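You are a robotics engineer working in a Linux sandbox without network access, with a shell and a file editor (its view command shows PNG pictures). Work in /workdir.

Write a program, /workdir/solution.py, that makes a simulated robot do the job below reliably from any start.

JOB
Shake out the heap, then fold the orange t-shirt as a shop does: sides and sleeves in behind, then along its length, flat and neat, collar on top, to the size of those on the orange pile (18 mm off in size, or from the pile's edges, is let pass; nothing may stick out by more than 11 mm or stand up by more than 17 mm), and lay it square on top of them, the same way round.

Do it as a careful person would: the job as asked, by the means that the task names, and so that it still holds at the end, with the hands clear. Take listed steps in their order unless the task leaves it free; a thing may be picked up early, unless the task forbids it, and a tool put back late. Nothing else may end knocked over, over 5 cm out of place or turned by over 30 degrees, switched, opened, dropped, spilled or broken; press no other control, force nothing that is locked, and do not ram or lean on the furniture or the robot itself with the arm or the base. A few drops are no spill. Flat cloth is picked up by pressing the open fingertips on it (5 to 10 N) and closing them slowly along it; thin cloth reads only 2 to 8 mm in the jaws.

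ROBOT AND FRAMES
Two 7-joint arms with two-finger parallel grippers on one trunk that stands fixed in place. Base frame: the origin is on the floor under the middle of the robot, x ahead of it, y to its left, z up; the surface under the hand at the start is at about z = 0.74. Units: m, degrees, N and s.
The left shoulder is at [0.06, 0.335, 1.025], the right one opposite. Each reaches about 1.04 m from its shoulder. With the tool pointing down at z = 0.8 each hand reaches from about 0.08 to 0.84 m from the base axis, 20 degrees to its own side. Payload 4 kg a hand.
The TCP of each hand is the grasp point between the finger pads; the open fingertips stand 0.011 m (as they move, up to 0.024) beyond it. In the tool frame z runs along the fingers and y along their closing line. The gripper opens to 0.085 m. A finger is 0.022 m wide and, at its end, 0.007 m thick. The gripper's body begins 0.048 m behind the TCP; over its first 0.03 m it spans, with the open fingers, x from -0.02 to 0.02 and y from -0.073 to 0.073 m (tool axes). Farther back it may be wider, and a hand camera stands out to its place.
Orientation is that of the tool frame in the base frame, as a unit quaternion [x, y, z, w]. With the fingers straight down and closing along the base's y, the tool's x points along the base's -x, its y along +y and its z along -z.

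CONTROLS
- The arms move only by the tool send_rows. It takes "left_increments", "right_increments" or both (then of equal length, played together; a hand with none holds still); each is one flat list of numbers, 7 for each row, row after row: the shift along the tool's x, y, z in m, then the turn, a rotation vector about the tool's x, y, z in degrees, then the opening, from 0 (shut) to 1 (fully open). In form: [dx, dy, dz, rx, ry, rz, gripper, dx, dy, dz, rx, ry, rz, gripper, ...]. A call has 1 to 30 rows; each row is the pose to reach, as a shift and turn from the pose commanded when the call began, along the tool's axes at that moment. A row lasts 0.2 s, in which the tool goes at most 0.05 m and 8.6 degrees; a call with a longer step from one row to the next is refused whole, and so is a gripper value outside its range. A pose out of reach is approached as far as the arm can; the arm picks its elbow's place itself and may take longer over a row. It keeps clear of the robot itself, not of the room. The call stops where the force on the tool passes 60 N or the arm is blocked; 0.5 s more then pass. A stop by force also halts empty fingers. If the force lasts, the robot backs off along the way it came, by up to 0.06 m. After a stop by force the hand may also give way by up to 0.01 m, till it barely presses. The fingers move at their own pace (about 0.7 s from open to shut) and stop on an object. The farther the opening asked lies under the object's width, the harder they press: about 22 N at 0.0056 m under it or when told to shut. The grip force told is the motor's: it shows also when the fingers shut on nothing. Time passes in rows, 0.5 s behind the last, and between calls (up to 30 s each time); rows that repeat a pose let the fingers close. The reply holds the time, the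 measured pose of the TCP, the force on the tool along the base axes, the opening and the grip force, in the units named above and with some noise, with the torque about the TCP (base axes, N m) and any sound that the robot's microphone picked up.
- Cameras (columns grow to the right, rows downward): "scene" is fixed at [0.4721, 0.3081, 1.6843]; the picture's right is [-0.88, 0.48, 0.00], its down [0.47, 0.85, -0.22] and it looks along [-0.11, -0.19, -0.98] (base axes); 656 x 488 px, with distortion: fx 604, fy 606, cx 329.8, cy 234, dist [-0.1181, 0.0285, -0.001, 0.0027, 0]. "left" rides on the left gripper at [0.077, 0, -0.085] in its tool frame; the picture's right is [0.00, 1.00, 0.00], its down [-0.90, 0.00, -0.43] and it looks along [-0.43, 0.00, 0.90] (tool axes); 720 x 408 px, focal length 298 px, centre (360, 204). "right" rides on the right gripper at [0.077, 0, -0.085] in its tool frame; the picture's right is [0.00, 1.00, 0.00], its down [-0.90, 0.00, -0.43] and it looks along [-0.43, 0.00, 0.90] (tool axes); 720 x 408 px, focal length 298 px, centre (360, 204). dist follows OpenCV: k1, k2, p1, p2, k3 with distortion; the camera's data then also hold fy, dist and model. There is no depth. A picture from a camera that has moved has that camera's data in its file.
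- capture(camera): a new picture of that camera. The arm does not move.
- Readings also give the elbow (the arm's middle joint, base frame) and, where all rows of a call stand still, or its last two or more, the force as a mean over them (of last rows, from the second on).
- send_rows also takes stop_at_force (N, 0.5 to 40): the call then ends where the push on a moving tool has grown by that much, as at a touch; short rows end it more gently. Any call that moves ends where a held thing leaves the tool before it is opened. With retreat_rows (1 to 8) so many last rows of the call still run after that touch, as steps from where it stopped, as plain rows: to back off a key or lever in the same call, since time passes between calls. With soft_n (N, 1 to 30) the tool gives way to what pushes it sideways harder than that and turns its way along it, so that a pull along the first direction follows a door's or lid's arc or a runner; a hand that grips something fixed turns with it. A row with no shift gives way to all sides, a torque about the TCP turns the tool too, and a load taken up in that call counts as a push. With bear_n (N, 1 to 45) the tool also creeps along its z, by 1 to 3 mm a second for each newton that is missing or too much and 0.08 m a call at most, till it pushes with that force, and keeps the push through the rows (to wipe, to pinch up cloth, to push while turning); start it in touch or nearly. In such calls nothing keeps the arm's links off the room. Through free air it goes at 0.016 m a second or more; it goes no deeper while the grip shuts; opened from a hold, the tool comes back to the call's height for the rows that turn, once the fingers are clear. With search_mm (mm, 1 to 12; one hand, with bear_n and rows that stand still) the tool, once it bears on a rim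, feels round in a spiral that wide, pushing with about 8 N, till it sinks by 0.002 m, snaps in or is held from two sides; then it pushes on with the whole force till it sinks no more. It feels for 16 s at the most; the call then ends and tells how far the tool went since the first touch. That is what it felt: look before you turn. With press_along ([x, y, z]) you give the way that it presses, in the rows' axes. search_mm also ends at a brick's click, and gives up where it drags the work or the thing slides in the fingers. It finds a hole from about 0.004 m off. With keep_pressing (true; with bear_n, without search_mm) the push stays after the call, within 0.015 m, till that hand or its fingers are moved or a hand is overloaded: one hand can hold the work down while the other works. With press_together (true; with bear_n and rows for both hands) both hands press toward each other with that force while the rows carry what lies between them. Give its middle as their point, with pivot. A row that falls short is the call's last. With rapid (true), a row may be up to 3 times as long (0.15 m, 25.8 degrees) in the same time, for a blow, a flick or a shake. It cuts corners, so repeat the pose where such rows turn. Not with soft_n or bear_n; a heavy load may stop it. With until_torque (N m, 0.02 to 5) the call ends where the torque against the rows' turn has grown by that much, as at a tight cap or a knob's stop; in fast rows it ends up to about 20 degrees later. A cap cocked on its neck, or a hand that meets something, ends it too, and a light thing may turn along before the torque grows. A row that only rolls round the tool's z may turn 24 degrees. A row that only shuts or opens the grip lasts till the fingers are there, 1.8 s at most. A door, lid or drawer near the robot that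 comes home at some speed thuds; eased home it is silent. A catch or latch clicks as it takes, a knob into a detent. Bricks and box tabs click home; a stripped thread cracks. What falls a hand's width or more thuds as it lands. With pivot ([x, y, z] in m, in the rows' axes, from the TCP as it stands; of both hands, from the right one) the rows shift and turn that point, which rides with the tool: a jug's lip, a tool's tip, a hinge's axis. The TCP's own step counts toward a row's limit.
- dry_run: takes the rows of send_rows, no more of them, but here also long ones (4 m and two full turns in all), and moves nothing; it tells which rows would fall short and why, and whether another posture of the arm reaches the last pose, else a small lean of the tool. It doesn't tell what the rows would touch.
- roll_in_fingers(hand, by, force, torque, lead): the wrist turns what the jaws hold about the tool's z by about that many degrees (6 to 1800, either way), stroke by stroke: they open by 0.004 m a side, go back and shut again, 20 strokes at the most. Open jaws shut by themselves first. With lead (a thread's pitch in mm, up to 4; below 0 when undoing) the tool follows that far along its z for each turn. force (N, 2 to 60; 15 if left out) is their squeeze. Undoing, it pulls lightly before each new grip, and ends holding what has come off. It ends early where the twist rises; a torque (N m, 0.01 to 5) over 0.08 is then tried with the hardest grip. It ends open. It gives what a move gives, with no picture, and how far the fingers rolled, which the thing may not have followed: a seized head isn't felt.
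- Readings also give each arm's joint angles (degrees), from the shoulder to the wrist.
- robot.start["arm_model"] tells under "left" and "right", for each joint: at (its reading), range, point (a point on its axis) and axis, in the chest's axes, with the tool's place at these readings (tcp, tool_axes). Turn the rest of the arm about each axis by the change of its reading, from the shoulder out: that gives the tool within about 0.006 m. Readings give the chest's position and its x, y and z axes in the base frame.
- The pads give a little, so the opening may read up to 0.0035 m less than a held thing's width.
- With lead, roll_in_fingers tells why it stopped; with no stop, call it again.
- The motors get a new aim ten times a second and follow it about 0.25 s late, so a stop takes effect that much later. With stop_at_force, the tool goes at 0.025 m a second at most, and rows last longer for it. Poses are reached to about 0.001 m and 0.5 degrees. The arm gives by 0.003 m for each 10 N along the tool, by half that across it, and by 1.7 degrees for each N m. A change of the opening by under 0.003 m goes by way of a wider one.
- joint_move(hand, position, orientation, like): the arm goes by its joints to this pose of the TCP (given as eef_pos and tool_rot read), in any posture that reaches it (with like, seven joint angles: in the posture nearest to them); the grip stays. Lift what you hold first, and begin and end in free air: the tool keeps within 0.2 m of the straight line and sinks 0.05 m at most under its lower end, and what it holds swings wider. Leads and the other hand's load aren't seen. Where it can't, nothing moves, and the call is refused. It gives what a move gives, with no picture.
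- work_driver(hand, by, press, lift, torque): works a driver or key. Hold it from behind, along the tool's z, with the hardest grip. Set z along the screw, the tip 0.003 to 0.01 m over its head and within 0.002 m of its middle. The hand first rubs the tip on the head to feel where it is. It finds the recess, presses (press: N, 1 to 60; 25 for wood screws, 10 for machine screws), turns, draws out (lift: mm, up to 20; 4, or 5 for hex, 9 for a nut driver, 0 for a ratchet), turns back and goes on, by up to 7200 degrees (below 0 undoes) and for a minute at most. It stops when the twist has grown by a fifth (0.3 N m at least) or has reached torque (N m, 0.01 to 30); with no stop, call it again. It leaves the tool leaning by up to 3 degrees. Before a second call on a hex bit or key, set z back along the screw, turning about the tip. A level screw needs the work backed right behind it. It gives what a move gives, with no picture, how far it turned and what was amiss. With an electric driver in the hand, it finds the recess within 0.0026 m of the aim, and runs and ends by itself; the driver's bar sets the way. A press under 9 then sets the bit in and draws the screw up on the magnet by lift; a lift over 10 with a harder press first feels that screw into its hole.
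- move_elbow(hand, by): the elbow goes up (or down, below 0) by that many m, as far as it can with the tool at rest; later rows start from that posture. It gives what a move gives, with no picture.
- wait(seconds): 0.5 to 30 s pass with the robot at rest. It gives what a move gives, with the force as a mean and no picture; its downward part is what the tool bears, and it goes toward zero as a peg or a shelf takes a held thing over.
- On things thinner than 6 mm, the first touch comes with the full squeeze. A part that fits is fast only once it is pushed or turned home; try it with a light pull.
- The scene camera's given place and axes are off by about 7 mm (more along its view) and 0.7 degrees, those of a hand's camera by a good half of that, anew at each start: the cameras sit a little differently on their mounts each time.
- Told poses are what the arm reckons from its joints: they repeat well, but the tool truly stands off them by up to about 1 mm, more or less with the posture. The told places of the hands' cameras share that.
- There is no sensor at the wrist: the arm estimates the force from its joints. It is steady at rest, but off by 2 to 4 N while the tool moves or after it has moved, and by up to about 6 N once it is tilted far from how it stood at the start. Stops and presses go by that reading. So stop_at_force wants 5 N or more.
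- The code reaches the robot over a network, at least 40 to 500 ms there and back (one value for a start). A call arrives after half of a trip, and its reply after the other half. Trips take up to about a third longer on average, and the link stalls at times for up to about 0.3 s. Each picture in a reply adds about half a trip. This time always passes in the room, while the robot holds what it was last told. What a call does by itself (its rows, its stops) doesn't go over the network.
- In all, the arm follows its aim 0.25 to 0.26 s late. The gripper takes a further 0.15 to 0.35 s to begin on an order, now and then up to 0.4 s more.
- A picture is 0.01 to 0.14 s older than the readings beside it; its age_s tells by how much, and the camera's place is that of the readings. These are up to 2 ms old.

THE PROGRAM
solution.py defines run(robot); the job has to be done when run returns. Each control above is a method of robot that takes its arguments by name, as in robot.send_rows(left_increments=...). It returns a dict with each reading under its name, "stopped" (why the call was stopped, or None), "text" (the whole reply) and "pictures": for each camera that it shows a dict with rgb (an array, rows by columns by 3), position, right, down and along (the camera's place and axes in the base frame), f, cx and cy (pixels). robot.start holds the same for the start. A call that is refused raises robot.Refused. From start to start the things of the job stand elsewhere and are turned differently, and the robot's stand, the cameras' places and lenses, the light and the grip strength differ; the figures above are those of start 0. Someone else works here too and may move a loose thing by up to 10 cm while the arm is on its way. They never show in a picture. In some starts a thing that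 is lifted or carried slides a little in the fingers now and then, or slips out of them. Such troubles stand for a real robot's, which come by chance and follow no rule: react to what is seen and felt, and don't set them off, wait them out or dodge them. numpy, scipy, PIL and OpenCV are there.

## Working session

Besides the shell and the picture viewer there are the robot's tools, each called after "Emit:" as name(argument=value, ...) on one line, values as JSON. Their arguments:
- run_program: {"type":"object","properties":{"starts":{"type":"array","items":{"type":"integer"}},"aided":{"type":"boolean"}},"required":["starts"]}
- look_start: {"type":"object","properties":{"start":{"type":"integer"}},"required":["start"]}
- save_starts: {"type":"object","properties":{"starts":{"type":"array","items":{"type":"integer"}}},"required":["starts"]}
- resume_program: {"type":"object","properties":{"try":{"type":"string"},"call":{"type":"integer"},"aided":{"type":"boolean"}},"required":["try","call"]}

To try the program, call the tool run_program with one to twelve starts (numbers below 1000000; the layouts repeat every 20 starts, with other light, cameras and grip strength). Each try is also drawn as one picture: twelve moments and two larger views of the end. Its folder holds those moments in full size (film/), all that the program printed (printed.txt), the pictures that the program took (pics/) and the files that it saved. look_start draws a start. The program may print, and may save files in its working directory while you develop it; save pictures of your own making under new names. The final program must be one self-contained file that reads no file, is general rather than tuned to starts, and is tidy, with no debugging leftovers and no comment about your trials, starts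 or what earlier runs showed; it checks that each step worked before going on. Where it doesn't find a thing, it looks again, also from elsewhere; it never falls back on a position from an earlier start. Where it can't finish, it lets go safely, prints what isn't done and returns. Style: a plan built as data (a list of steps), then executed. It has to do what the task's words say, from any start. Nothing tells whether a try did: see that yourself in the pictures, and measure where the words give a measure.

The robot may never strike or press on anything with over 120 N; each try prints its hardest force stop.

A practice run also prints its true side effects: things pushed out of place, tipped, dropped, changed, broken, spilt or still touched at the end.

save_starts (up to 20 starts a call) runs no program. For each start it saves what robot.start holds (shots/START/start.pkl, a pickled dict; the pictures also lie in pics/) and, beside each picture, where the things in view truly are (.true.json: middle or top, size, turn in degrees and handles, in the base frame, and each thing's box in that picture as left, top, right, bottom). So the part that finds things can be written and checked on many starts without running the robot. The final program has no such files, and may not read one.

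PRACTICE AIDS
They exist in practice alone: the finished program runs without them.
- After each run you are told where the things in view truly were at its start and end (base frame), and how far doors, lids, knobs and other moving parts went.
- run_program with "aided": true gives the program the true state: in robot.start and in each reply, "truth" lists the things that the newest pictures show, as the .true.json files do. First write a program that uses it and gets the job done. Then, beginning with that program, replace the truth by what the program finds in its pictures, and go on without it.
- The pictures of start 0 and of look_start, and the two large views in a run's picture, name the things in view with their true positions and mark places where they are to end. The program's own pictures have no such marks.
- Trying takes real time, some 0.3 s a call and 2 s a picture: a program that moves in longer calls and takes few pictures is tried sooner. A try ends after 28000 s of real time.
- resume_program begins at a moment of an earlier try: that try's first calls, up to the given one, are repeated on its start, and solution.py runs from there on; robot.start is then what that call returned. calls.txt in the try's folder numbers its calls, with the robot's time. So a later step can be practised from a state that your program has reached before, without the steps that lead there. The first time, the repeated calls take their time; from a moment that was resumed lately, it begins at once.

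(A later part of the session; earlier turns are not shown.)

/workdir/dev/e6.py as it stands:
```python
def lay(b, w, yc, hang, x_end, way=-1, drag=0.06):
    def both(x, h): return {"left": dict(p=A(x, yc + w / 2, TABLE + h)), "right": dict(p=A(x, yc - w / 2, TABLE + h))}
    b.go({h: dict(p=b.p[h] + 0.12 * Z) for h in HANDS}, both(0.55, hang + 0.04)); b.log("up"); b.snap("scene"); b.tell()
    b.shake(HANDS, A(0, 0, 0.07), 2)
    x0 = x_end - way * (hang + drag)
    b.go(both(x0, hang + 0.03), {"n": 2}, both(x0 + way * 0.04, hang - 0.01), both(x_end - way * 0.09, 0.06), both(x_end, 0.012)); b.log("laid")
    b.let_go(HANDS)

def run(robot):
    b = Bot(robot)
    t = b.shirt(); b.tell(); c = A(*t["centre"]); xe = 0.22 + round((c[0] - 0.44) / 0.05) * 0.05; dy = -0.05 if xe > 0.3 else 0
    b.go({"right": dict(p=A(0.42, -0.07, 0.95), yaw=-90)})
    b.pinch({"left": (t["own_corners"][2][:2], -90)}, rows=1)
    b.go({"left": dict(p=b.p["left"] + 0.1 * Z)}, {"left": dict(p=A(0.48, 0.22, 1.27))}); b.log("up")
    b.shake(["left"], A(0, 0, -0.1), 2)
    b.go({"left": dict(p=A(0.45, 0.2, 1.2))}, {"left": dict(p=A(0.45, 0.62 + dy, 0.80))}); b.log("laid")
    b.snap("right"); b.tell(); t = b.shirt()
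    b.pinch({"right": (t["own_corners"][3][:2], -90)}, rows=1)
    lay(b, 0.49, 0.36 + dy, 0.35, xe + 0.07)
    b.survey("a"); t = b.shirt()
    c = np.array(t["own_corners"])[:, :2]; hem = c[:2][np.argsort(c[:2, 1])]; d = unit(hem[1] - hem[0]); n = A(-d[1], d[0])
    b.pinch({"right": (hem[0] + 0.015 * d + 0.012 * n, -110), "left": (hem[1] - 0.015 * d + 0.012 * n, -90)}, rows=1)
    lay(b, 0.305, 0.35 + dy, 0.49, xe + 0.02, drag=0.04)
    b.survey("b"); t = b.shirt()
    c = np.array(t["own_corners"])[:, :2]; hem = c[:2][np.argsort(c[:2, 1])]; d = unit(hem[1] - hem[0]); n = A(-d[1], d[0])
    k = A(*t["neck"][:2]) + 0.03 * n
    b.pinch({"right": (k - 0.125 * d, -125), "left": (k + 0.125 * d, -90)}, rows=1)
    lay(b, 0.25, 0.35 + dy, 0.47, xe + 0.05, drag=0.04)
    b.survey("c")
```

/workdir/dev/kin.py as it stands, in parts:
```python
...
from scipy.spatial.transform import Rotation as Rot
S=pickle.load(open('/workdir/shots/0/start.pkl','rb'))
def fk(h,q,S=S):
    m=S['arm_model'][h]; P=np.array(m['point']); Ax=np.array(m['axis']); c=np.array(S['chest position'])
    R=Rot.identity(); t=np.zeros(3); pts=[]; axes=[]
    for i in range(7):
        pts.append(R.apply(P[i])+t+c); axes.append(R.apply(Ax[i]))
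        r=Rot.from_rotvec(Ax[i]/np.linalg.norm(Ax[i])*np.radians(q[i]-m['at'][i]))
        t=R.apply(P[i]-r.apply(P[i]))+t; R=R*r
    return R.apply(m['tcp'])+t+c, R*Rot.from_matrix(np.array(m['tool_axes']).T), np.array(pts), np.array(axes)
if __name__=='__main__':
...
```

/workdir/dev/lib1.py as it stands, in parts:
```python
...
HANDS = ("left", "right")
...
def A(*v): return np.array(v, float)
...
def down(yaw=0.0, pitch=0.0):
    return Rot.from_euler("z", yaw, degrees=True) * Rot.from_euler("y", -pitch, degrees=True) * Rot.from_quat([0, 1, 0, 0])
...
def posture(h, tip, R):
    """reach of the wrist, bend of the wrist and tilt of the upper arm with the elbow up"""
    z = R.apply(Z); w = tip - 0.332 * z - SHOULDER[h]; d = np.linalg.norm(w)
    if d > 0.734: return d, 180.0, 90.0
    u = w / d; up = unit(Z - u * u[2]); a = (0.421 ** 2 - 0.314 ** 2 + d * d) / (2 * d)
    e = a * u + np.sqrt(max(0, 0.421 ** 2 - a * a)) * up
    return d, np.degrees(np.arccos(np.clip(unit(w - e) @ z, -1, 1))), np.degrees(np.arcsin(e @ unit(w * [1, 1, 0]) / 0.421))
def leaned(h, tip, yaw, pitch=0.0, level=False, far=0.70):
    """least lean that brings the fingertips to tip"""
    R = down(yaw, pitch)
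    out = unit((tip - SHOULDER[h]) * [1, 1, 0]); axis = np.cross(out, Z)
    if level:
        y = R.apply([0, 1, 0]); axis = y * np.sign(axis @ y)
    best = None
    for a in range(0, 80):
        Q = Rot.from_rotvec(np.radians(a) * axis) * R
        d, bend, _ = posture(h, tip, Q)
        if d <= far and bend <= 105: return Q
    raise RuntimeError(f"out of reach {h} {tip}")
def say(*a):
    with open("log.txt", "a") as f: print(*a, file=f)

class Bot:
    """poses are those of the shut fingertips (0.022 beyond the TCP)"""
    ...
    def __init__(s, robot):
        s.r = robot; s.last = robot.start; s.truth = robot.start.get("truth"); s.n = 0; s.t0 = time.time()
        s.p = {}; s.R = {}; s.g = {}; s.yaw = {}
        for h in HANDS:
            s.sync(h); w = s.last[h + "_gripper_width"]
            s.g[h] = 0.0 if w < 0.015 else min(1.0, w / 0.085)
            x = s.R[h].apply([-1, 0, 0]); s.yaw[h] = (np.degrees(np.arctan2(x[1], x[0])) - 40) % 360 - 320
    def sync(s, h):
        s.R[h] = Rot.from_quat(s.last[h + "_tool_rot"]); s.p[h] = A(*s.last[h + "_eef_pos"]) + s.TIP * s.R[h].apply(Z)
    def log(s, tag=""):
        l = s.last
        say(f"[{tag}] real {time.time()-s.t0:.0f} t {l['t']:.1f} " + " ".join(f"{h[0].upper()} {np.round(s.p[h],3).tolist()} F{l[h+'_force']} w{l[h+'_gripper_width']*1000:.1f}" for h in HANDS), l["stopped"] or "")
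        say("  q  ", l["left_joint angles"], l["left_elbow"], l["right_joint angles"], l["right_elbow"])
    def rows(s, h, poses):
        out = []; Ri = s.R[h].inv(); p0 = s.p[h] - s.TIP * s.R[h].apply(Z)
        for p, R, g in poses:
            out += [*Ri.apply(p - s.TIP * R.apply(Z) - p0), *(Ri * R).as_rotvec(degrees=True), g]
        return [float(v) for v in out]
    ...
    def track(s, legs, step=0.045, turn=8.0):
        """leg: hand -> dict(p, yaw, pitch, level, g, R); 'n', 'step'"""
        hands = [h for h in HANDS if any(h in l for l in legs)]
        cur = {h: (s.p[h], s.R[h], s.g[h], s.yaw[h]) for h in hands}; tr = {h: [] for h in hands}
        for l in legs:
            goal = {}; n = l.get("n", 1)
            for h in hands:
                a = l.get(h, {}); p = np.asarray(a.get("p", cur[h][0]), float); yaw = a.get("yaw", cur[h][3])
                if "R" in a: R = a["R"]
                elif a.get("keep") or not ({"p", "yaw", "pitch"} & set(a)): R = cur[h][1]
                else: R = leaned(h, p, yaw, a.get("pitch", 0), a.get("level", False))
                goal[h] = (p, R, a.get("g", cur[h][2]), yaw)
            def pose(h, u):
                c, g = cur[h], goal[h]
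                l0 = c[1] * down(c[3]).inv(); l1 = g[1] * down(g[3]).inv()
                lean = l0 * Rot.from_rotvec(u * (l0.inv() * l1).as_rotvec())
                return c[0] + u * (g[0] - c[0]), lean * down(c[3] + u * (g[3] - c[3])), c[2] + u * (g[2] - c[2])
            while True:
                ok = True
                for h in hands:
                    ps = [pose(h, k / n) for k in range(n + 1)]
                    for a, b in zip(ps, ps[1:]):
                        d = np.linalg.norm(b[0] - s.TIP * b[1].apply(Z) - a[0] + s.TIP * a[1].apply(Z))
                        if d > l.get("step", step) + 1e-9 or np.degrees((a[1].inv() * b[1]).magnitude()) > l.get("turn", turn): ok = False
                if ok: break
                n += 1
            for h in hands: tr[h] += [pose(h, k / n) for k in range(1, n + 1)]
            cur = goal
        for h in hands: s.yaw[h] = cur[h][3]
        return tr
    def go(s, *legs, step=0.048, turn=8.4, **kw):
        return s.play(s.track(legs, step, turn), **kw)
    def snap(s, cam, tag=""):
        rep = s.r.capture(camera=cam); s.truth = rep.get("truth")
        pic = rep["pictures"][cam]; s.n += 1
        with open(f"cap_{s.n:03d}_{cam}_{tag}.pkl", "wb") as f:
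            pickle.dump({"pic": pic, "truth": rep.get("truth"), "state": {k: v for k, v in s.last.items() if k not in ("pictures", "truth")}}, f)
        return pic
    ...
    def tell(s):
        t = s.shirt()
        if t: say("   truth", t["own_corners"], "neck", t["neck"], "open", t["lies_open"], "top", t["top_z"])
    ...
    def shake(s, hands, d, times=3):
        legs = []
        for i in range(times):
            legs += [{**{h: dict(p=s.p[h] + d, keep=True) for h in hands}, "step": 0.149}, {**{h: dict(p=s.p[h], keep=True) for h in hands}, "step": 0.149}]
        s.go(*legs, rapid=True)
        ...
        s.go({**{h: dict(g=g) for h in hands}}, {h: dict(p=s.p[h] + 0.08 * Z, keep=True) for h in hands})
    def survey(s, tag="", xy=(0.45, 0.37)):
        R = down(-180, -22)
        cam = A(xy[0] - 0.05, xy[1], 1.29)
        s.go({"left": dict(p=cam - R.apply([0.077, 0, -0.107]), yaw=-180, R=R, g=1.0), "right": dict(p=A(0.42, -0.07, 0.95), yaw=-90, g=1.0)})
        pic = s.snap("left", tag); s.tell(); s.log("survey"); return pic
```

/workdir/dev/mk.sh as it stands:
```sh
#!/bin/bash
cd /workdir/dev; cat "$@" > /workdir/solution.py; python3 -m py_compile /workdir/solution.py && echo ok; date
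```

```bash
cd /workdir/runs; for i in 0 1 5 13 19; do echo == $i; tail -n 3 008_start$i/log.txt | cut -c1-300; done; grep -h pinched 008*/log.txt | cut -c1-150; grep -h "^\[up" 008_start{0,19}/log.txt | cut -c1-40; ls -la --time-style=full-iso 008*/printed.txt | cut -c40-; cat 008_start0/calls.txt | tr '\n' ' '
```

```text
== 0
[BAD] real 218 t 30.7 L [0.55, 0.599, 1.177] F[-0.1, -5.8, -0.1] w5.6 R [0.547, 0.118, 1.197] F[0.0, 7.3, -1.3] w2.9 
  q   [-28.7, 40.0, 2.6, 19.2, -2.4, 117.8, -59.9] [0.295, 0.4639, 1.3471] [42.9, 47.7, 19.7, 1.6, -19.2, 111.5, 47.9] [0.2929, -0.121, 1.306]
left hand out of reach, approached as far as the arm can: row 1 (row 1: joint 6 at its end (1 is at the shoulder); short by 0.021 m and 0.0 degrees)
== 1
[BAD] real 228 t 31.9 L [0.551, 0.603, 1.172] F[1.5, -1.7, -0.3] w5.2 R [0.55, 0.114, 1.194] F[-0.1, 3.6, -1.1] w3.2 
  q   [-29.0, 40.7, 0.5, 18.7, -0.1, 117.8, -60.5] [0.297, 0.468, 1.344] [41.9, 49.3, -39.8, 0.9, 39.2, 111.2, 47.3] [0.3001, -0.1239, 1.302]
left hand out of reach, approached as far as the arm can: row 1 (row 1: joint 6 at its end (1 is at the shoulder); short by 0.024 m and 0.0 degrees)
== 5
[BAD] real 130 t 19.2 L [0.448, 0.6, 0.815] F[-0.2, 0.3, -0.5] w5.1 R [0.42, -0.07, 0.95] F[-0.4, -0.8, 0.5] w85.1 
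  q   [-175.4, -73.4, -85.5, 96.6, -72.8, 92.4, 3.0] [0.463, 0.286, 1.1389] [50.1, 22.7, 20.6, 93.3, -8.5, 65.7, 62.3] [0.1699, -0.208, 1.4121]
left hand out of reach, approached as far as the arm can: row 15 (row 15: joint 1 at its end (1 is at the shoulder); short by 0.027 m and 0.0 degrees)
== 13
[BAD] real 226 t 31.6 L [0.55, 0.605, 1.13] F[0.7, -19.9, -0.9] w5.1 R [0.544, 0.129, 1.127] F[0.1, 23.1, -0.1] w4.5 
  q   [-21.4, 36.4, 21.7, 37.5, -14.9, 106.1, -54.0] [0.2921, 0.4271, 1.3621] [50.7, 37.3, 21.6, 39.0, -16.0, 86.2, 54.0] [0.227, -0.135, 1.3578]

== 19
[BAD] real 248 t 37.0 L [0.55, 0.606, 1.173] F[0.8, -3.6, -0.8] w5.7 R [0.548, 0.116, 1.195] F[1.2, 3.5, -0.2] w4.6 
  q   [-29.4, 40.9, 0.5, 18.2, -0.4, 118.0, -60.6] [0.297, 0.4701, 1.343] [43.0, 47.8, 17.2, 1.8, -16.3, 111.5, 47.9] [0.2931, -0.121, 1.3058]
left hand out of reach, approached as far as the arm can: row 1 (row 1: joint 6 at its end (1 is at the shoulder); short by 0.025 m and 0.0 degrees)
[pinched] real 28 t 9.2 L [0.47, 0.409, 0.745] F[0.9, -1.5, 7.0] w5.6 R [0.42, -0.07, 0.95] F[0.6, 0.5, -0.2] w85.1 
[pinched] real 172 t 25.1 L [0.45, 0.62, 0.8] F[-0.3, -0.6, -0.4] w5.6 R [0.529, 0.241, 0.749] F[0.0, -0.7, 7.2] w2.9 
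[pinched] real 29 t 8.8 L [0.463, 0.221, 0.744] F[1.2, 2.4, 7.6] w5.2 R [0.42, -0.07, 0.95] F[0.6, -0.7, 0.3] w85.2 
[pinched] real 166 t 24.6 L [0.45, 0.62, 0.8] F[1.4, 1.5, -0.7] w5.2 R [0.478, 0.21, 0.744] F[-0.9, -1.8, 8.2] w3.2 
[pinched] real 31 t 9.5 L [0.511, 0.221, 0.744] F[0.7, 0.1, 8.2] w5.1 R [0.42, -0.07, 0.95] F[-1.3, 0.2, 0.5] w85.1 
[pinched] real 193 t 28.5 L [0.45, 0.62, 0.8] F[1.5, 0.0, -0.4] w5.1 R [0.431, 0.265, 0.747] F[0.9, 1.5, 7.6] w4.8 
[pinched] real 30 t 8.8 L [0.42, 0.409, 0.744] F[-1.1, -1.2, 5.9] w5.3 R [0.42, -0.07, 0.95] F[-1.5, 1.0, 0.7] w85.1 
[pinched] real 162 t 24.4 L [0.45, 0.62, 0.8] F[-0.5, -1.1, -0.4] w4.9 R [0.423, 0.166, 0.743] F[-1.8, 0.1, 6.2] w3.0 
[pinched] real 37 t 9.1 L [0.46, 0.22, 0.746] F[0.0, 1.0, 6.3] w5.3 R [0.42, -0.07, 0.95] F[-0.4, -1.4, -0.1] w85.1 
[pinched] real 166 t 24.2 L [0.45, 0.62, 0.8] F[0.5, -0.9, 0.8] w4.8 R [0.45, 0.236, 0.746] F[1.5, -1.6, 7.5] w4.4 
[pinched] real 27 t 9.0 L [0.42, 0.408, 0.745] F[-1.5, -2.2, 7.1] w5.7 R [0.42, -0.07, 0.95] F[0.6, 3.3, 0.7] w85.1 
[pinched] real 193 t 29.5 L [0.45, 0.62, 0.8] F[-1.0, -0.2, -0.4] w5.7 R [0.469, 0.19, 0.744] F[-0.9, 2.6, 7.0] w4.6 
[pinched] real 30 t 9.0 L [0.461, 0.222, 0.744] F[0.6, 0.5, 8.4] w5.8 R [0.42, -0.07, 0.95] F[-0.4, 0.1, -0.2] w85.1 
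[pinched] real 33 t 9.7 L [0.462, 0.221, 0.743] F[0.4, 0.7, 7.7] w5.2 R [0.42, -0.07, 0.95] F[-0.4, 0.5, -0.6] w85.3 
[pinched] real 180 t 27.7 L [0.45, 0.62, 0.8] F[-0.4, -0.4, -0.6] w4.9 R [0.443, 0.222, 0.744] F[1.1, -0.3, 7.9] w3.2 
[up] real 60 t 12.7 L [0.48, 0.22, 1.27]
[up] real 197 t 27.9 L [0.55, 0.605, 1.1
[up] real 59 t 12.4 L [0.48, 0.22, 1.27]
[up] real 217 t 32.2 L [0.55, 0.605, 1.1
3 17:57:00.048413244 +0000 008_start0/printed.txt
3 17:57:10.289965470 +0000 008_start1/printed.txt
3 17:57:08.084640612 +0000 008_start13/printed.txt
3 17:57:07.159687401 +0000 008_start15/printed.txt
3 17:57:21.520948993 +0000 008_start18/printed.txt
3 17:57:32.099764239 +0000 008_start19/printed.txt
3 17:55:33.696563061 +0000 008_start5/printed.txt
3 17:57:07.520655709 +0000 008_start8/printed.txt
1 2.9 s send_rows 2 6.2 s send_rows 3 9.2 s send_rows 4 12.7 s send_rows 5 15.2 s send_rows 6 19.1 s send_rows 7 19.3 s capture 8 22.4 s send_rows 9 25.1 s send_rows 10 27.9 s send_rows 11 28.1 s capture 12 30.7 s send_rows 
```

```bash
cd /workdir/dev; cat > mock.py <<'EOF'
import pickle, numpy as np, sys
from scipy.spatial.transform import Rotation as Rot
S0=pickle.load(open('/workdir/shots/0/start.pkl','rb'))
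def rodr(a,t):
    K=np.array([[0,-a[2],a[1]],[a[2],0,-a[0]],[-a[1],a[0],0]]); return np.eye(3)+np.sin(t)*K+(1-np.cos(t))*K@K
M={h:(np.array(S0['arm_model'][h]['point']),np.array([a/np.linalg.norm(a) for a in np.array(S0['arm_model'][h]['axis'])]),np.array(S0['arm_model'][h]['at']),np.array(S0['arm_model'][h]['tcp']),np.array(S0['arm_model'][h]['tool_axes']).T) for h in('left','right')}
C=np.array([0,0,1.025])
def fk(h,q):
    P,Ax,at,tcp,T=M[h]; R=np.eye(3); t=np.zeros(3); pts=[]; axes=[]
    for i in range(7):
        pts.append(R@P[i]+t+C); axes.append(R@Ax[i]); r=rodr(Ax[i],np.radians(q[i]-at[i])); t=R@(P[i]-r@P[i])+t; R=R@r
    return R@tcp+t+C, R@T, np.array(pts), np.array(axes)
def step(h,q,p,R):
    q=np.array(q,float)
    for _ in range(30):
        a,Q,pts,ax=fk(h,q); e=np.r_[p-a,Rot.from_matrix(R@Q.T).as_rotvec()*0.3]
        n=np.linalg.norm(e)
        if n<2e-4: break
        if n>0.02: e*=0.02/n
        J=np.r_[np.cross(ax,a-pts).T,ax.T*0.3]
        q+=np.degrees(J.T@np.linalg.solve(J@J.T+1e-4*np.eye(6),e))
    return q,n
def segd(a,b,c,d):
    u=np.linspace(0,1,12)[:,None]; return np.linalg.norm((a+u*(b-a))[:,None]-(c+u*(d-c))[None],axis=2).min()
def caps(h,q):
    p,R,pts,_=fk(h,q); z=R[:,2]; x=R[:,0]
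    return [('base',pts[0],pts[1],.05),('upper',pts[1],pts[3],.05),('fore',pts[3],pts[5],.045),('wrist',pts[5],p-.08*z,.045),('cam',p-.09*z+.08*x,p-.16*z+.06*x,.025),('fing',p-.08*z,p+.015*z,.02)]
class Refused(Exception): pass
class Mock:
    Refused=Refused
    def __init__(s,n=0,truth=None,q=None):
        s.start=pickle.load(open(f'/workdir/shots/{n}/start.pkl','rb')); s.q=q or {h:np.array(s.start[h+'_joint angles']) for h in('left','right')}
        s.g={h:1.0 for h in s.q}; s.t=0; s.n=0; s.truth=truth; s.start['truth']=truth; s.warn=[]; s.quiet=False; s.start.update(s.reply())
    def reply(s):
        d={'t':s.t,'stopped':None,'text':'','pictures':{}}
        for h in s.q:
            p,R,pts,_=fk(h,s.q[h]); d.update({h+'_eef_pos':list(p),h+'_tool_rot':list(Rot.from_matrix(R).as_quat()),h+'_force':[0,0,0],h+'_gripper_width':max(0.004,0.085*s.g[h]),h+'_joint angles':s.q[h].round(1).tolist(),h+'_elbow':pts[3].round(3).tolist()})
        return d
    def capture(s,camera): return {'pictures':{camera:s.start['pictures'].get(camera) if s.start['pictures'] else None},'truth':s.truth}
    def wait(s,seconds): return s.reply()
    def send_rows(s,left_increments=None,right_increments=None,rapid=False,**kw):
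        s.n+=1; rows={h:np.reshape(r,(-1,7)) for h,r in(('left',left_increments),('right',right_increments)) if r is not None}
        base={h:fk(h,s.q[h])[:2] for h in rows}; n=len(next(iter(rows.values()))); assert n<=30; w={}
        for h,r in rows.items():
            r0=np.r_[np.zeros((1,7)),r]; k=3 if rapid else 1
            assert np.linalg.norm(np.diff(r0[:,:3],axis=0),axis=1).max()<=0.05*k,'step'
            RR=Rot.from_rotvec(r0[:,3:6],degrees=True); assert np.degrees((RR[:-1].inv()*RR[1:]).magnitude()).max()<=8.6*k,'turn'
        for i in range(n):
            for h,r in rows.items():
                p0,R0=base[h]; s.q[h],e=step(h,s.q[h],p0+R0@r[i,:3],R0@Rot.from_rotvec(r[i,3:6],degrees=True).as_matrix()); s.g[h]=r[i,6]; q=s.q[h]
                pts=fk(h,q)[2]
                for name,bad,v in(('err',e>2e-3,e),('j2',q[1]<4,q[1]),('j4',not 15<q[3]<142,q[3]),('j6',abs(q[5])>113,q[5]),('j7',abs(q[6])>168,q[6]),('j5',abs(q[4])>160,q[4]),('j3',abs(q[2])>70,q[2]),('wall',pts[3:,1].min()<-0.37,pts[3:,1].min())):
                    if bad: w[h+' '+name]=(i,round(float(v),3))
                for nm,a,b,rad in caps(h,q)[2:5]:
                    if min(a[2],b[2])-rad<0.745: w[h+' table '+nm]=(i,round(min(a[2],b[2])-rad,3))
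            cl,cr=caps('left',s.q['left']),caps('right',s.q['right'])
            d=min((segd(a[1],a[2],b[1],b[2])-a[3]-b[3],a[0],b[0]) for a in cl for b in cr)
            if d[0]<0.03 and d[0]<w.get('arms',(0,1))[1]: w['arms']=(i,round(d[0],3),d[1],d[2])
        s.t+=0.2*n+0.7
        if w:
            s.warn.append(w)
            if not s.quiet:
                import traceback; fr=[f for f in traceback.extract_stack() if f.filename=='sol']
                print('call',s.n,[f'{f.name}:{f.lineno}' for f in fr[:3]],w)
        return s.reply()
def load(path='/workdir/solution.py'):
    g={}; exec(compile(open(path).read(),'sol','exec'),g); return g
EOF
python3 - <<'EOF'
s=open('lib1.py').read()
s=s.replace('''            for h in hands: tr[h] += [pose(h, k / n) for k in range(1, n + 1)]''','''            for h in hands: tr[h] += [pose(h, k / n) for k in range(1, n + 1)]''')
s=s.replace('''        legs = []
        for i in range(times):
            legs += [{**{h: dict(p=s.p[h] + d, keep=True)''','''        legs = []
        for i in range(times):
            legs += [{**{h: dict(p=s.p[h] + d, keep=True)''')
i=s.index("    def survey")
s=s[:i]+'''    def survey(s, tag="", xy=(0.47, 0.37)):
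        R = Rot.from_euler("x", 8, degrees=True) * down(-90)
        s.go({"left": dict(p=A(xy[0], xy[1] + 0.12, 1.16), yaw=-90, R=R, g=1.0), "right": dict(p=A(0.42, -0.07, 0.95), yaw=-90, g=1.0)})
        pic = s.snap("left", tag); s.tell(); s.log("survey"); return pic

def run(robot):
    import traceback
    try: main(Bot(robot))
    except Exception as e:
        say(traceback.format_exc()); print("EXC", repr(e)[:100])
'''
open('lib1.py','w').write(s)
s=open('e6.py').read()
s=s.replace("def run(robot):\n    b = Bot(robot)","def main(b):")
s=s.replace("both(0.55, hang + 0.04)); b.log(\"up\"); b.snap(\"scene\"); b.tell()\n    b.shake(HANDS, A(0, 0, 0.07), 2)","both(0.60, hang + 0.08)); b.log(\"up\"); b.snap(\"scene\"); b.tell()\n    b.shake(HANDS, A(0, 0, -0.06), 2)")
s=s.replace('''{"left": dict(p=A(0.48, 0.22, 1.27))}''','''{"left": dict(p=A(0.62, 0.2, 1.30))}''').replace('''b.shake(["left"], A(0, 0, -0.1), 2)''','''b.shake(["left"], A(0, 0, -0.07), 2)''')
s=s.replace('''{"left": dict(p=A(0.45, 0.2, 1.2))}, {"left": dict(p=A(0.45, 0.62 + dy, 0.80))}''','''{"left": dict(p=A(0.56, 0.14, 1.24))}, {"left": dict(p=A(0.50, 0.62 + dy, 0.79))}''').replace("lay(b, 0.49,","lay(b, 0.47,")
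open('e6.py','w').write(s)
EOF
./mk.sh lib1.py e6.py; cat > t6.py <<'EOF'
from mock import *
import os; os.chdir('/workdir/tmp'); open('log.txt','w')
g=load()
seq=[dict(centre=[.444,.322,.77],own_corners=[[0.371, 0.326, 0.743], [0.456, 0.344, 0.76], [0.459, 0.221, 0.741], [0.39, 0.399, 0.741]],neck=[.5,.3,.74]),
 dict(own_corners=[[0,0,0]]*3+[[.53,.18,.74]]),{},dict(own_corners=[[.63,.22,0],[.6,.55,0],[0,0,0],[0,0,0]]),{},dict(own_corners=[[.24,.2,0],[.24,.52,0],[0,0,0],[0,0,0]],neck=[.71,.36,.74]),{},{}]
class Mk(Mock):
    k=0
    def capture(s,camera):
        s.k+=1; s.truth=[{**s.truth[0],**seq[s.k]}]; return super().capture(camera)
m=Mk(1,[dict(seq[0],name='orange t-shirt',lies_open=0,top_z=0)]); g['run'](m); print(m.t)
EOF
python3 t6.py; grep -A1 "^\[" ../tmp/log.txt | cut -c1-170 | grep -E "  q" ; tail -n 5 ../tmp/log.txt; grep "  q" ../runs/008_start1/log.txt | cut -c1-170
```

```text
ok
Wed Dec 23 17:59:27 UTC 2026
call 18 ['run:138', 'main:162', 'lay:146'] {'left j4': (22, 142.729)}
call 19 ['run:138', 'main:162', 'lay:147'] {'left j4': (0, 142.729)}
71.7
  q   [16.9, 38.1, 2.7, 112.7, -3.3, 29.3, -101.9] [0.31, 0.26, 1.356] [53.8, 23.1, 25.9, 93.5, -10.8, 65.9, 64.7] [0.164, -0.198, 1.411]
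  q   [15.5, 19.6, 5.9, 38.5, -3.5, 91.9, -101.5] [0.198, 0.297, 1.421] [53.8, 23.1, 25.9, 93.5, -10.8, 65.9, 64.7] [0.164, -0.198, 1.411]
  q   [-26.5, 43.9, 11.9, 87.9, -10.8, 49.3, -47.8] [0.319, 0.465, 1.327] [53.8, 23.1, 25.9, 93.5, -10.8, 65.9, 64.7] [0.164, -0.198, 1.411]
  q   [-26.5, 43.9, 11.9, 87.9, -10.8, 49.3, -47.8] [0.319, 0.465, 1.327] [53.2, 69.6, 21.3, 38.6, -20.8, 74.2, 50.4] [0.301, -0.017, 1.169]
  q   [-21.2, 32.7, 14.3, 36.6, -9.3, 97.4, -60.0] [0.271, 0.418, 1.378] [49.2, 34.8, 24.8, 40.7, -18.5, 76.8, 57.3] [0.223, -0.15, 1.369]
  q   [-43.2, 33.7, 8.3, 124.6, -12.1, 22.4, -28.7] [0.227, 0.494, 1.374] [75.3, 46.7, 20.0, 93.3, -21.1, 43.8, 44.3] [0.144, -0.034, 1.312]
  q   [-9.9, 16.0, 8.8, 63.4, 5.2, 98.3, -70.8] [0.174, 0.355, 1.429] [55.5, 23.3, 28.3, 93.6, -11.8, 66.1, 65.7] [0.161, -0.194, 1.41]
  q   [-18.4, 51.5, 5.2, 79.5, -5.4, 49.3, -64.8] [0.371, 0.439, 1.287] [47.9, 71.4, 22.8, 38.2, -35.7, 58.4, 42.1] [0.332, -0.038, 1.157]
  q   [-15.0, 19.3, 6.7, 36.9, -3.9, 93.9, -70.6] [0.194, 0.371, 1.422] [57.6, 29.9, 34.5, 39.5, -27.1, 62.8, 35.9] [0.18, -0.154, 1.388]
  q   [-42.6, 28.6, 2.0, 142.7, -6.4, 8.7, -39.4] [0.205, 0.471, 1.394] [86.6, 52.5, 28.4, 82.5, -28.5, 52.2, 20.0] [0.086, 0.005, 1.279]
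  q   [-16.1, 16.1, -0.6, 63.1, 8.0, 98.5, -73.1] [0.17, 0.368, 1.429] [58.4, 23.9, 32.7, 93.7, -13.8, 66.5, 67.6] [0.156, -0.185, 1.408]
  q   [-15.1, 60.2, -2.3, 59.1, 2.2, 60.8, -77.1] [0.411, 0.43, 1.235] [47.6, 72.7, 28.4, 40.1, -44.2, 48.2, 34.2] [0.336, -0.037, 1.147]
  q   [-16.9, 20.8, -3.2, 36.6, 1.3, 96.6, -75.4] [0.201, 0.378, 1.418] [60.9, 33.1, 41.5, 39.5, -34.2, 61.8, 21.9] [0.18, -0.129, 1.375]
  q   [-36.1, 29.0, -1.5, 141.6, 4.3, 9.5, -59.4] [0.221, 0.454, 1.393] [86.4, 57.7, 35.2, 73.5, -34.5, 59.3, 8.5] [0.089, 0.026, 1.247]
  q   [-22.0, 16.5, -9.7, 62.9, 10.7, 98.9, -75.4] [0.168, 0.38, 1.429] [60.7, 24.4, 36.2, 93.8, -15.4, 66.8, 69.2] [0.153, -0.179, 1.407]
[laid] real 1 t 67.9 L [0.27, 0.475, 0.752] F[0, 0, 0] w4.0 R [0.27, 0.225, 0.752] F[0, 0, 0] w4.0 
  q   [-36.1, 29.0, -1.5, 141.6, 4.3, 9.5, -59.4] [0.221, 0.454, 1.393] [86.4, 57.7, 35.2, 73.5, -34.5, 59.3, 8.5] [0.089, 0.026, 1.247]
   truth [[0.24, 0.2, 0], [0.24, 0.52, 0], [0, 0, 0], [0, 0, 0]] neck [0.71, 0.36, 0.74] open 0 top 0
[survey] real 1 t 71.7 L [0.47, 0.49, 1.16] F[0, 0, 0] w85.0 R [0.42, -0.07, 0.95] F[0, 0, 0] w85.0 
  q   [-22.0, 16.5, -9.7, 62.9, 10.7, 98.9, -75.4] [0.168, 0.38, 1.429] [60.7, 24.4, 36.2, 93.8, -15.4, 66.8, 69.2] [0.153, -0.179, 1.407]
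  q   [17.5, 38.9, 3.6, 112.9, -4.6, 27.8, -100.6] [0.314, 0.256, 1.3518] [52.4, 22.9, 24.0, 93.4, -10.3, 65.9, 64.4] [0.166, -0.2018, 1.4112]
  q   [19.9, 10.4, 8.2, 51.6, -2.5, 103.9, -103.0] [0.1341, 0.309, 1.439] [52.4, 22.9, 24.0, 93.4, -10.3, 65.9, 64.4] [0.166, -0.2018, 1.4112]
  q   [-26.5, 39.6, 16.2, 96.7, -14.0, 46.0, -41.3] [0.2989, 0.455, 1.3478] [52.3, 22.9, 24.0, 93.5, -10.3, 65.8, 64.4] [0.1658, -0.2022, 1.4118]
  q   [-26.4, 39.5, 16.3, 96.8, -13.9, 46.0, -41.4] [0.298, 0.4539, 1.3488] [58.5, 67.4, 19.4, 44.8, -19.0, 69.7, 45.9] [0.268, -0.001, 1.185]
  q   [-22.9, 36.4, 18.3, 36.8, -11.4, 105.7, -55.9] [0.2891, 0.433, 1.362] [49.4, 36.9, 20.5, 39.7, -14.9, 86.3, 53.8] [0.23, -0.1409, 1.3601]
  q   [-29.0, 40.7, 0.5, 18.7, -0.1, 117.8, -60.5] [0.297, 0.468, 1.344] [41.9, 49.3, -39.8, 0.9, 39.2, 111.2, 47.3] [0.3001, -0.1239, 1.302]
```

```bash
cd /workdir/dev; python3 - <<'EOF'
s=open('lib1.py').read()
s=s.replace('''    for a in range(0, 80):
        Q =''','''    sign = -1 if posture(h, tip, R)[0] < 0.31 else 1
    for a in range(0, 80 * sign, sign):
        Q =''').replace("if d <= far and bend <= 105","if 0.31 <= d <= far and bend <= 105")
open('lib1.py','w').write(s)
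EOF
./mk.sh lib1.py e6.py; python3 t6.py
```

```text
ok
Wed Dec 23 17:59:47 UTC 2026
71.5
```

Emit:
run_program(starts=[0,1,5,13,18,19], aided=true)

```text
start 0: the program ran to its end; ended at 87 s after 34 calls; force stops 0; side effects: none; picture: runs/009_start0/film.png
truly, at the start (base frame, m): orange t-shirt middle [0.486, 0.308, 0.776], its own corners (two of the hem, then the upper outer ends) [[0.559, 0.304, 0.743], [0.474, 0.287, 0.76], [0.47, 0.409, 0.741], [0.54, 0.231, 0.741]], the middle of its top edge [0.393, 0.356, 0.742], 17% lying open; folded orange t-shirt middle [0.448, -0.059, 0.771], turned -80.0 degrees; folded orange t-shirt middle [0.459, -0.047, 0.75], turned -82.0 degrees
truly, at the end (base frame, m): orange t-shirt middle [0.491, 0.339, 0.746], its own corners (two of the hem, then the upper outer ends) [[0.691, 0.233, 0.742], [0.699, 0.443, 0.742], [0.412, 0.574, 0.749], [0.422, 0.229, 0.75]], the middle of its top edge [0.267, 0.35, 0.745], 86% lying open; folded orange t-shirt middle [0.448, -0.059, 0.771], turned -80.0 degrees; folded orange t-shirt middle [0.459, -0.047, 0.75], turned -82.0 degrees; shirt tub middle [0.689, -0.362, 0.775], turned -1.0 degrees

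start 1: the program ran to its end; ended at 95 s after 34 calls; force stops 0; side effects: none; picture: runs/009_start1/film.png
truly, at the start (base frame, m): orange t-shirt middle [0.444, 0.322, 0.776], its own corners (two of the hem, then the upper outer ends) [[0.371, 0.326, 0.743], [0.456, 0.343, 0.76], [0.46, 0.221, 0.741], [0.39, 0.399, 0.741]], the middle of its top edge [0.537, 0.274, 0.742], 17% lying open; folded orange t-shirt middle [0.396, -0.075, 0.771], turned -79.0 degrees; folded orange t-shirt middle [0.407, -0.063, 0.75], turned -81.0 degrees
truly, at the end (base frame, m): orange t-shirt middle [0.429, 0.482, 0.758], its own corners (two of the hem, then the upper outer ends) [[0.636, 0.462, 0.742], [0.515, 0.529, 0.746], [0.43, 0.539, 0.779], [0.529, 0.453, 0.745]], the middle of its top edge [0.396, 0.462, 0.786], 28% lying open; folded orange t-shirt middle [0.396, -0.075, 0.771], turned -79.0 degrees; folded orange t-shirt middle [0.407, -0.063, 0.75], turned -81.0 degrees; shirt tub middle [0.619, -0.357, 0.775], turned 1.0 degrees

start 5: the program ran to its end; ended at 20 s after 6 calls; force stops 0; side effects: club tee is still touched; picture: runs/009_start5/film.png
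truly, at the start (base frame, m): orange t-shirt middle [0.444, 0.322, 0.776], its own corners (two of the hem, then the upper outer ends) [[0.371, 0.326, 0.743], [0.456, 0.344, 0.76], [0.459, 0.221, 0.741], [0.39, 0.399, 0.741]], the middle of its top edge [0.537, 0.274, 0.742], 17% lying open; folded orange t-shirt middle [0.434, -0.054, 0.771], turned -90.0 degrees; folded orange t-shirt middle [0.443, -0.051, 0.75], turned -92.0 degrees
truly, at the end (base frame, m): orange t-shirt middle [0.528, 0.393, 0.762], its own corners (two of the hem, then the upper outer ends) [[0.622, 0.226, 0.742], [0.518, 0.323, 0.758], [0.5, 0.601, 0.805], [0.521, 0.216, 0.741]], the middle of its top edge [0.463, 0.458, 0.742], 32% lying open; pink wiping cloth middle [0.575, 0.759, 0.766], its own corners [[0.61, 0.67, 0.754], [0.599, 0.741, 0.745], [0.541, 0.881, 0.786], [0.613, 0.7, 0.777]], 24% lying open; folded orange t-shirt middle [0.434, -0.054, 0.771], turned -90.0 degrees; folded orange t-shirt middle [0.443, -0.051, 0.75], turned -92.0 degrees; grey school sock middle [0.396, 0.814, 0.748], its own corners (two of the hem, then the upper outer ends) [[0.43, 0.956, 0.749], [0.33, 0.82, 0.749], [0.406, 0.662, 0.75], [0.455, 0.69, 0.751]], the middle of its top edge [0.4, 0.842, 0.745], 100% lying open; washing tray middle [0.595, 0.813, 0.757], turned -90.0 degrees; sock tray middle [0.35, 0.813, 0.746], turned -90.0 degrees; grey school sock middle [0.312, 0.814, 0.748], its own corners (two of the hem, then the upper outer ends) [[0.347, 0.956, 0.749], [0.246, 0.82, 0.749], [0.322, 0.662, 0.75], [0.371, 0.69, 0.751]], the middle of its top edge [0.316, 0.842, 0.745], 100% lying open; blue wiping cloth middle [0.595, 0.9, 0.762], its own corners [[0.638, 0.883, 0.745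], [0.582, 0.81, 0.746], [0.58, 0.938, 0.775], [0.653, 0.987, 0.757]], 24% lying open; shirt tub middle [0.623, -0.359, 0.775], turned 2.0 degrees
EXC RuntimeError('move fell short')

start 13: the program ran to its end; ended at 107 s after 34 calls; force stops 0; side effects: none; picture: runs/009_start13/film.png
truly, at the start (base frame, m): orange t-shirt middle [0.494, 0.322, 0.776], its own corners (two of the hem, then the upper outer ends) [[0.421, 0.326, 0.743], [0.506, 0.344, 0.76], [0.509, 0.221, 0.741], [0.44, 0.399, 0.741]], the middle of its top edge [0.587, 0.275, 0.742], 17% lying open; folded orange t-shirt middle [0.463, -0.072, 0.771], turned -73.0 degrees; folded orange t-shirt middle [0.473, -0.059, 0.75], turned -76.0 degrees
truly, at the end (base frame, m): orange t-shirt middle [0.49, 0.347, 0.747], its own corners (two of the hem, then the upper outer ends) [[0.712, 0.252, 0.746], [0.718, 0.505, 0.747], [0.415, 0.565, 0.759], [0.434, 0.191, 0.763]], the middle of its top edge [0.31, 0.348, 0.748], 81% lying open; folded orange t-shirt middle [0.463, -0.072, 0.771], turned -73.0 degrees; folded orange t-shirt middle [0.473, -0.059, 0.75], turned -76.0 degrees; shirt tub middle [0.665, -0.358, 0.775], turned 2.0 degrees

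start 18: the program ran to its end; ended at 91 s after 34 calls; force stops 0; side effects: none; picture: runs/009_start18/film.png
truly, at the start (base frame, m): orange t-shirt middle [0.444, 0.322, 0.776], its own corners (two of the hem, then the upper outer ends) [[0.371, 0.326, 0.743], [0.456, 0.344, 0.76], [0.459, 0.221, 0.741], [0.39, 0.399, 0.741]], the middle of its top edge [0.537, 0.274, 0.742], 17% lying open; folded orange t-shirt middle [0.402, -0.089, 0.771], turned -81.0 degrees; folded orange t-shirt middle [0.413, -0.077, 0.75], turned -84.0 degrees
truly, at the end (base frame, m): orange t-shirt middle [0.44, 0.323, 0.75], its own corners (two of the hem, then the upper outer ends) [[0.621, 0.145, 0.742], [0.674, 0.459, 0.742], [0.377, 0.504, 0.741], [0.337, 0.183, 0.741]], the middle of its top edge [0.277, 0.349, 0.744], 77% lying open; folded orange t-shirt middle [0.402, -0.089, 0.771], turned -81.0 degrees; folded orange t-shirt middle [0.413, -0.077, 0.75], turned -84.0 degrees; shirt tub middle [0.638, -0.357, 0.775], turned -2.0 degrees

start 19: the program ran to its end; ended at 55 s after 22 calls; force stops 1, the hardest at 60 N; side effects: club tee is still touched; picture: runs/009_start19/film.png
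truly, at the start (base frame, m): orange t-shirt middle [0.436, 0.308, 0.776], its own corners (two of the hem, then the upper outer ends) [[0.509, 0.304, 0.743], [0.424, 0.287, 0.76], [0.42, 0.409, 0.741], [0.49, 0.231, 0.741]], the middle of its top edge [0.343, 0.356, 0.742], 17% lying open; folded orange t-shirt middle [0.436, -0.069, 0.771], turned -80.0 degrees; folded orange t-shirt middle [0.447, -0.057, 0.75], turned -83.0 degrees
truly, at the end (base frame, m): orange t-shirt middle [0.783, 0.36, 1.016], its own corners (two of the hem, then the upper outer ends) [[0.78, 0.192, 1.244], [0.768, 0.517, 1.253], [0.767, 0.537, 0.879], [0.809, 0.181, 0.86]], the middle of its top edge [0.801, 0.365, 0.794], 11% lying open
EXC RuntimeError('move fell short')
```

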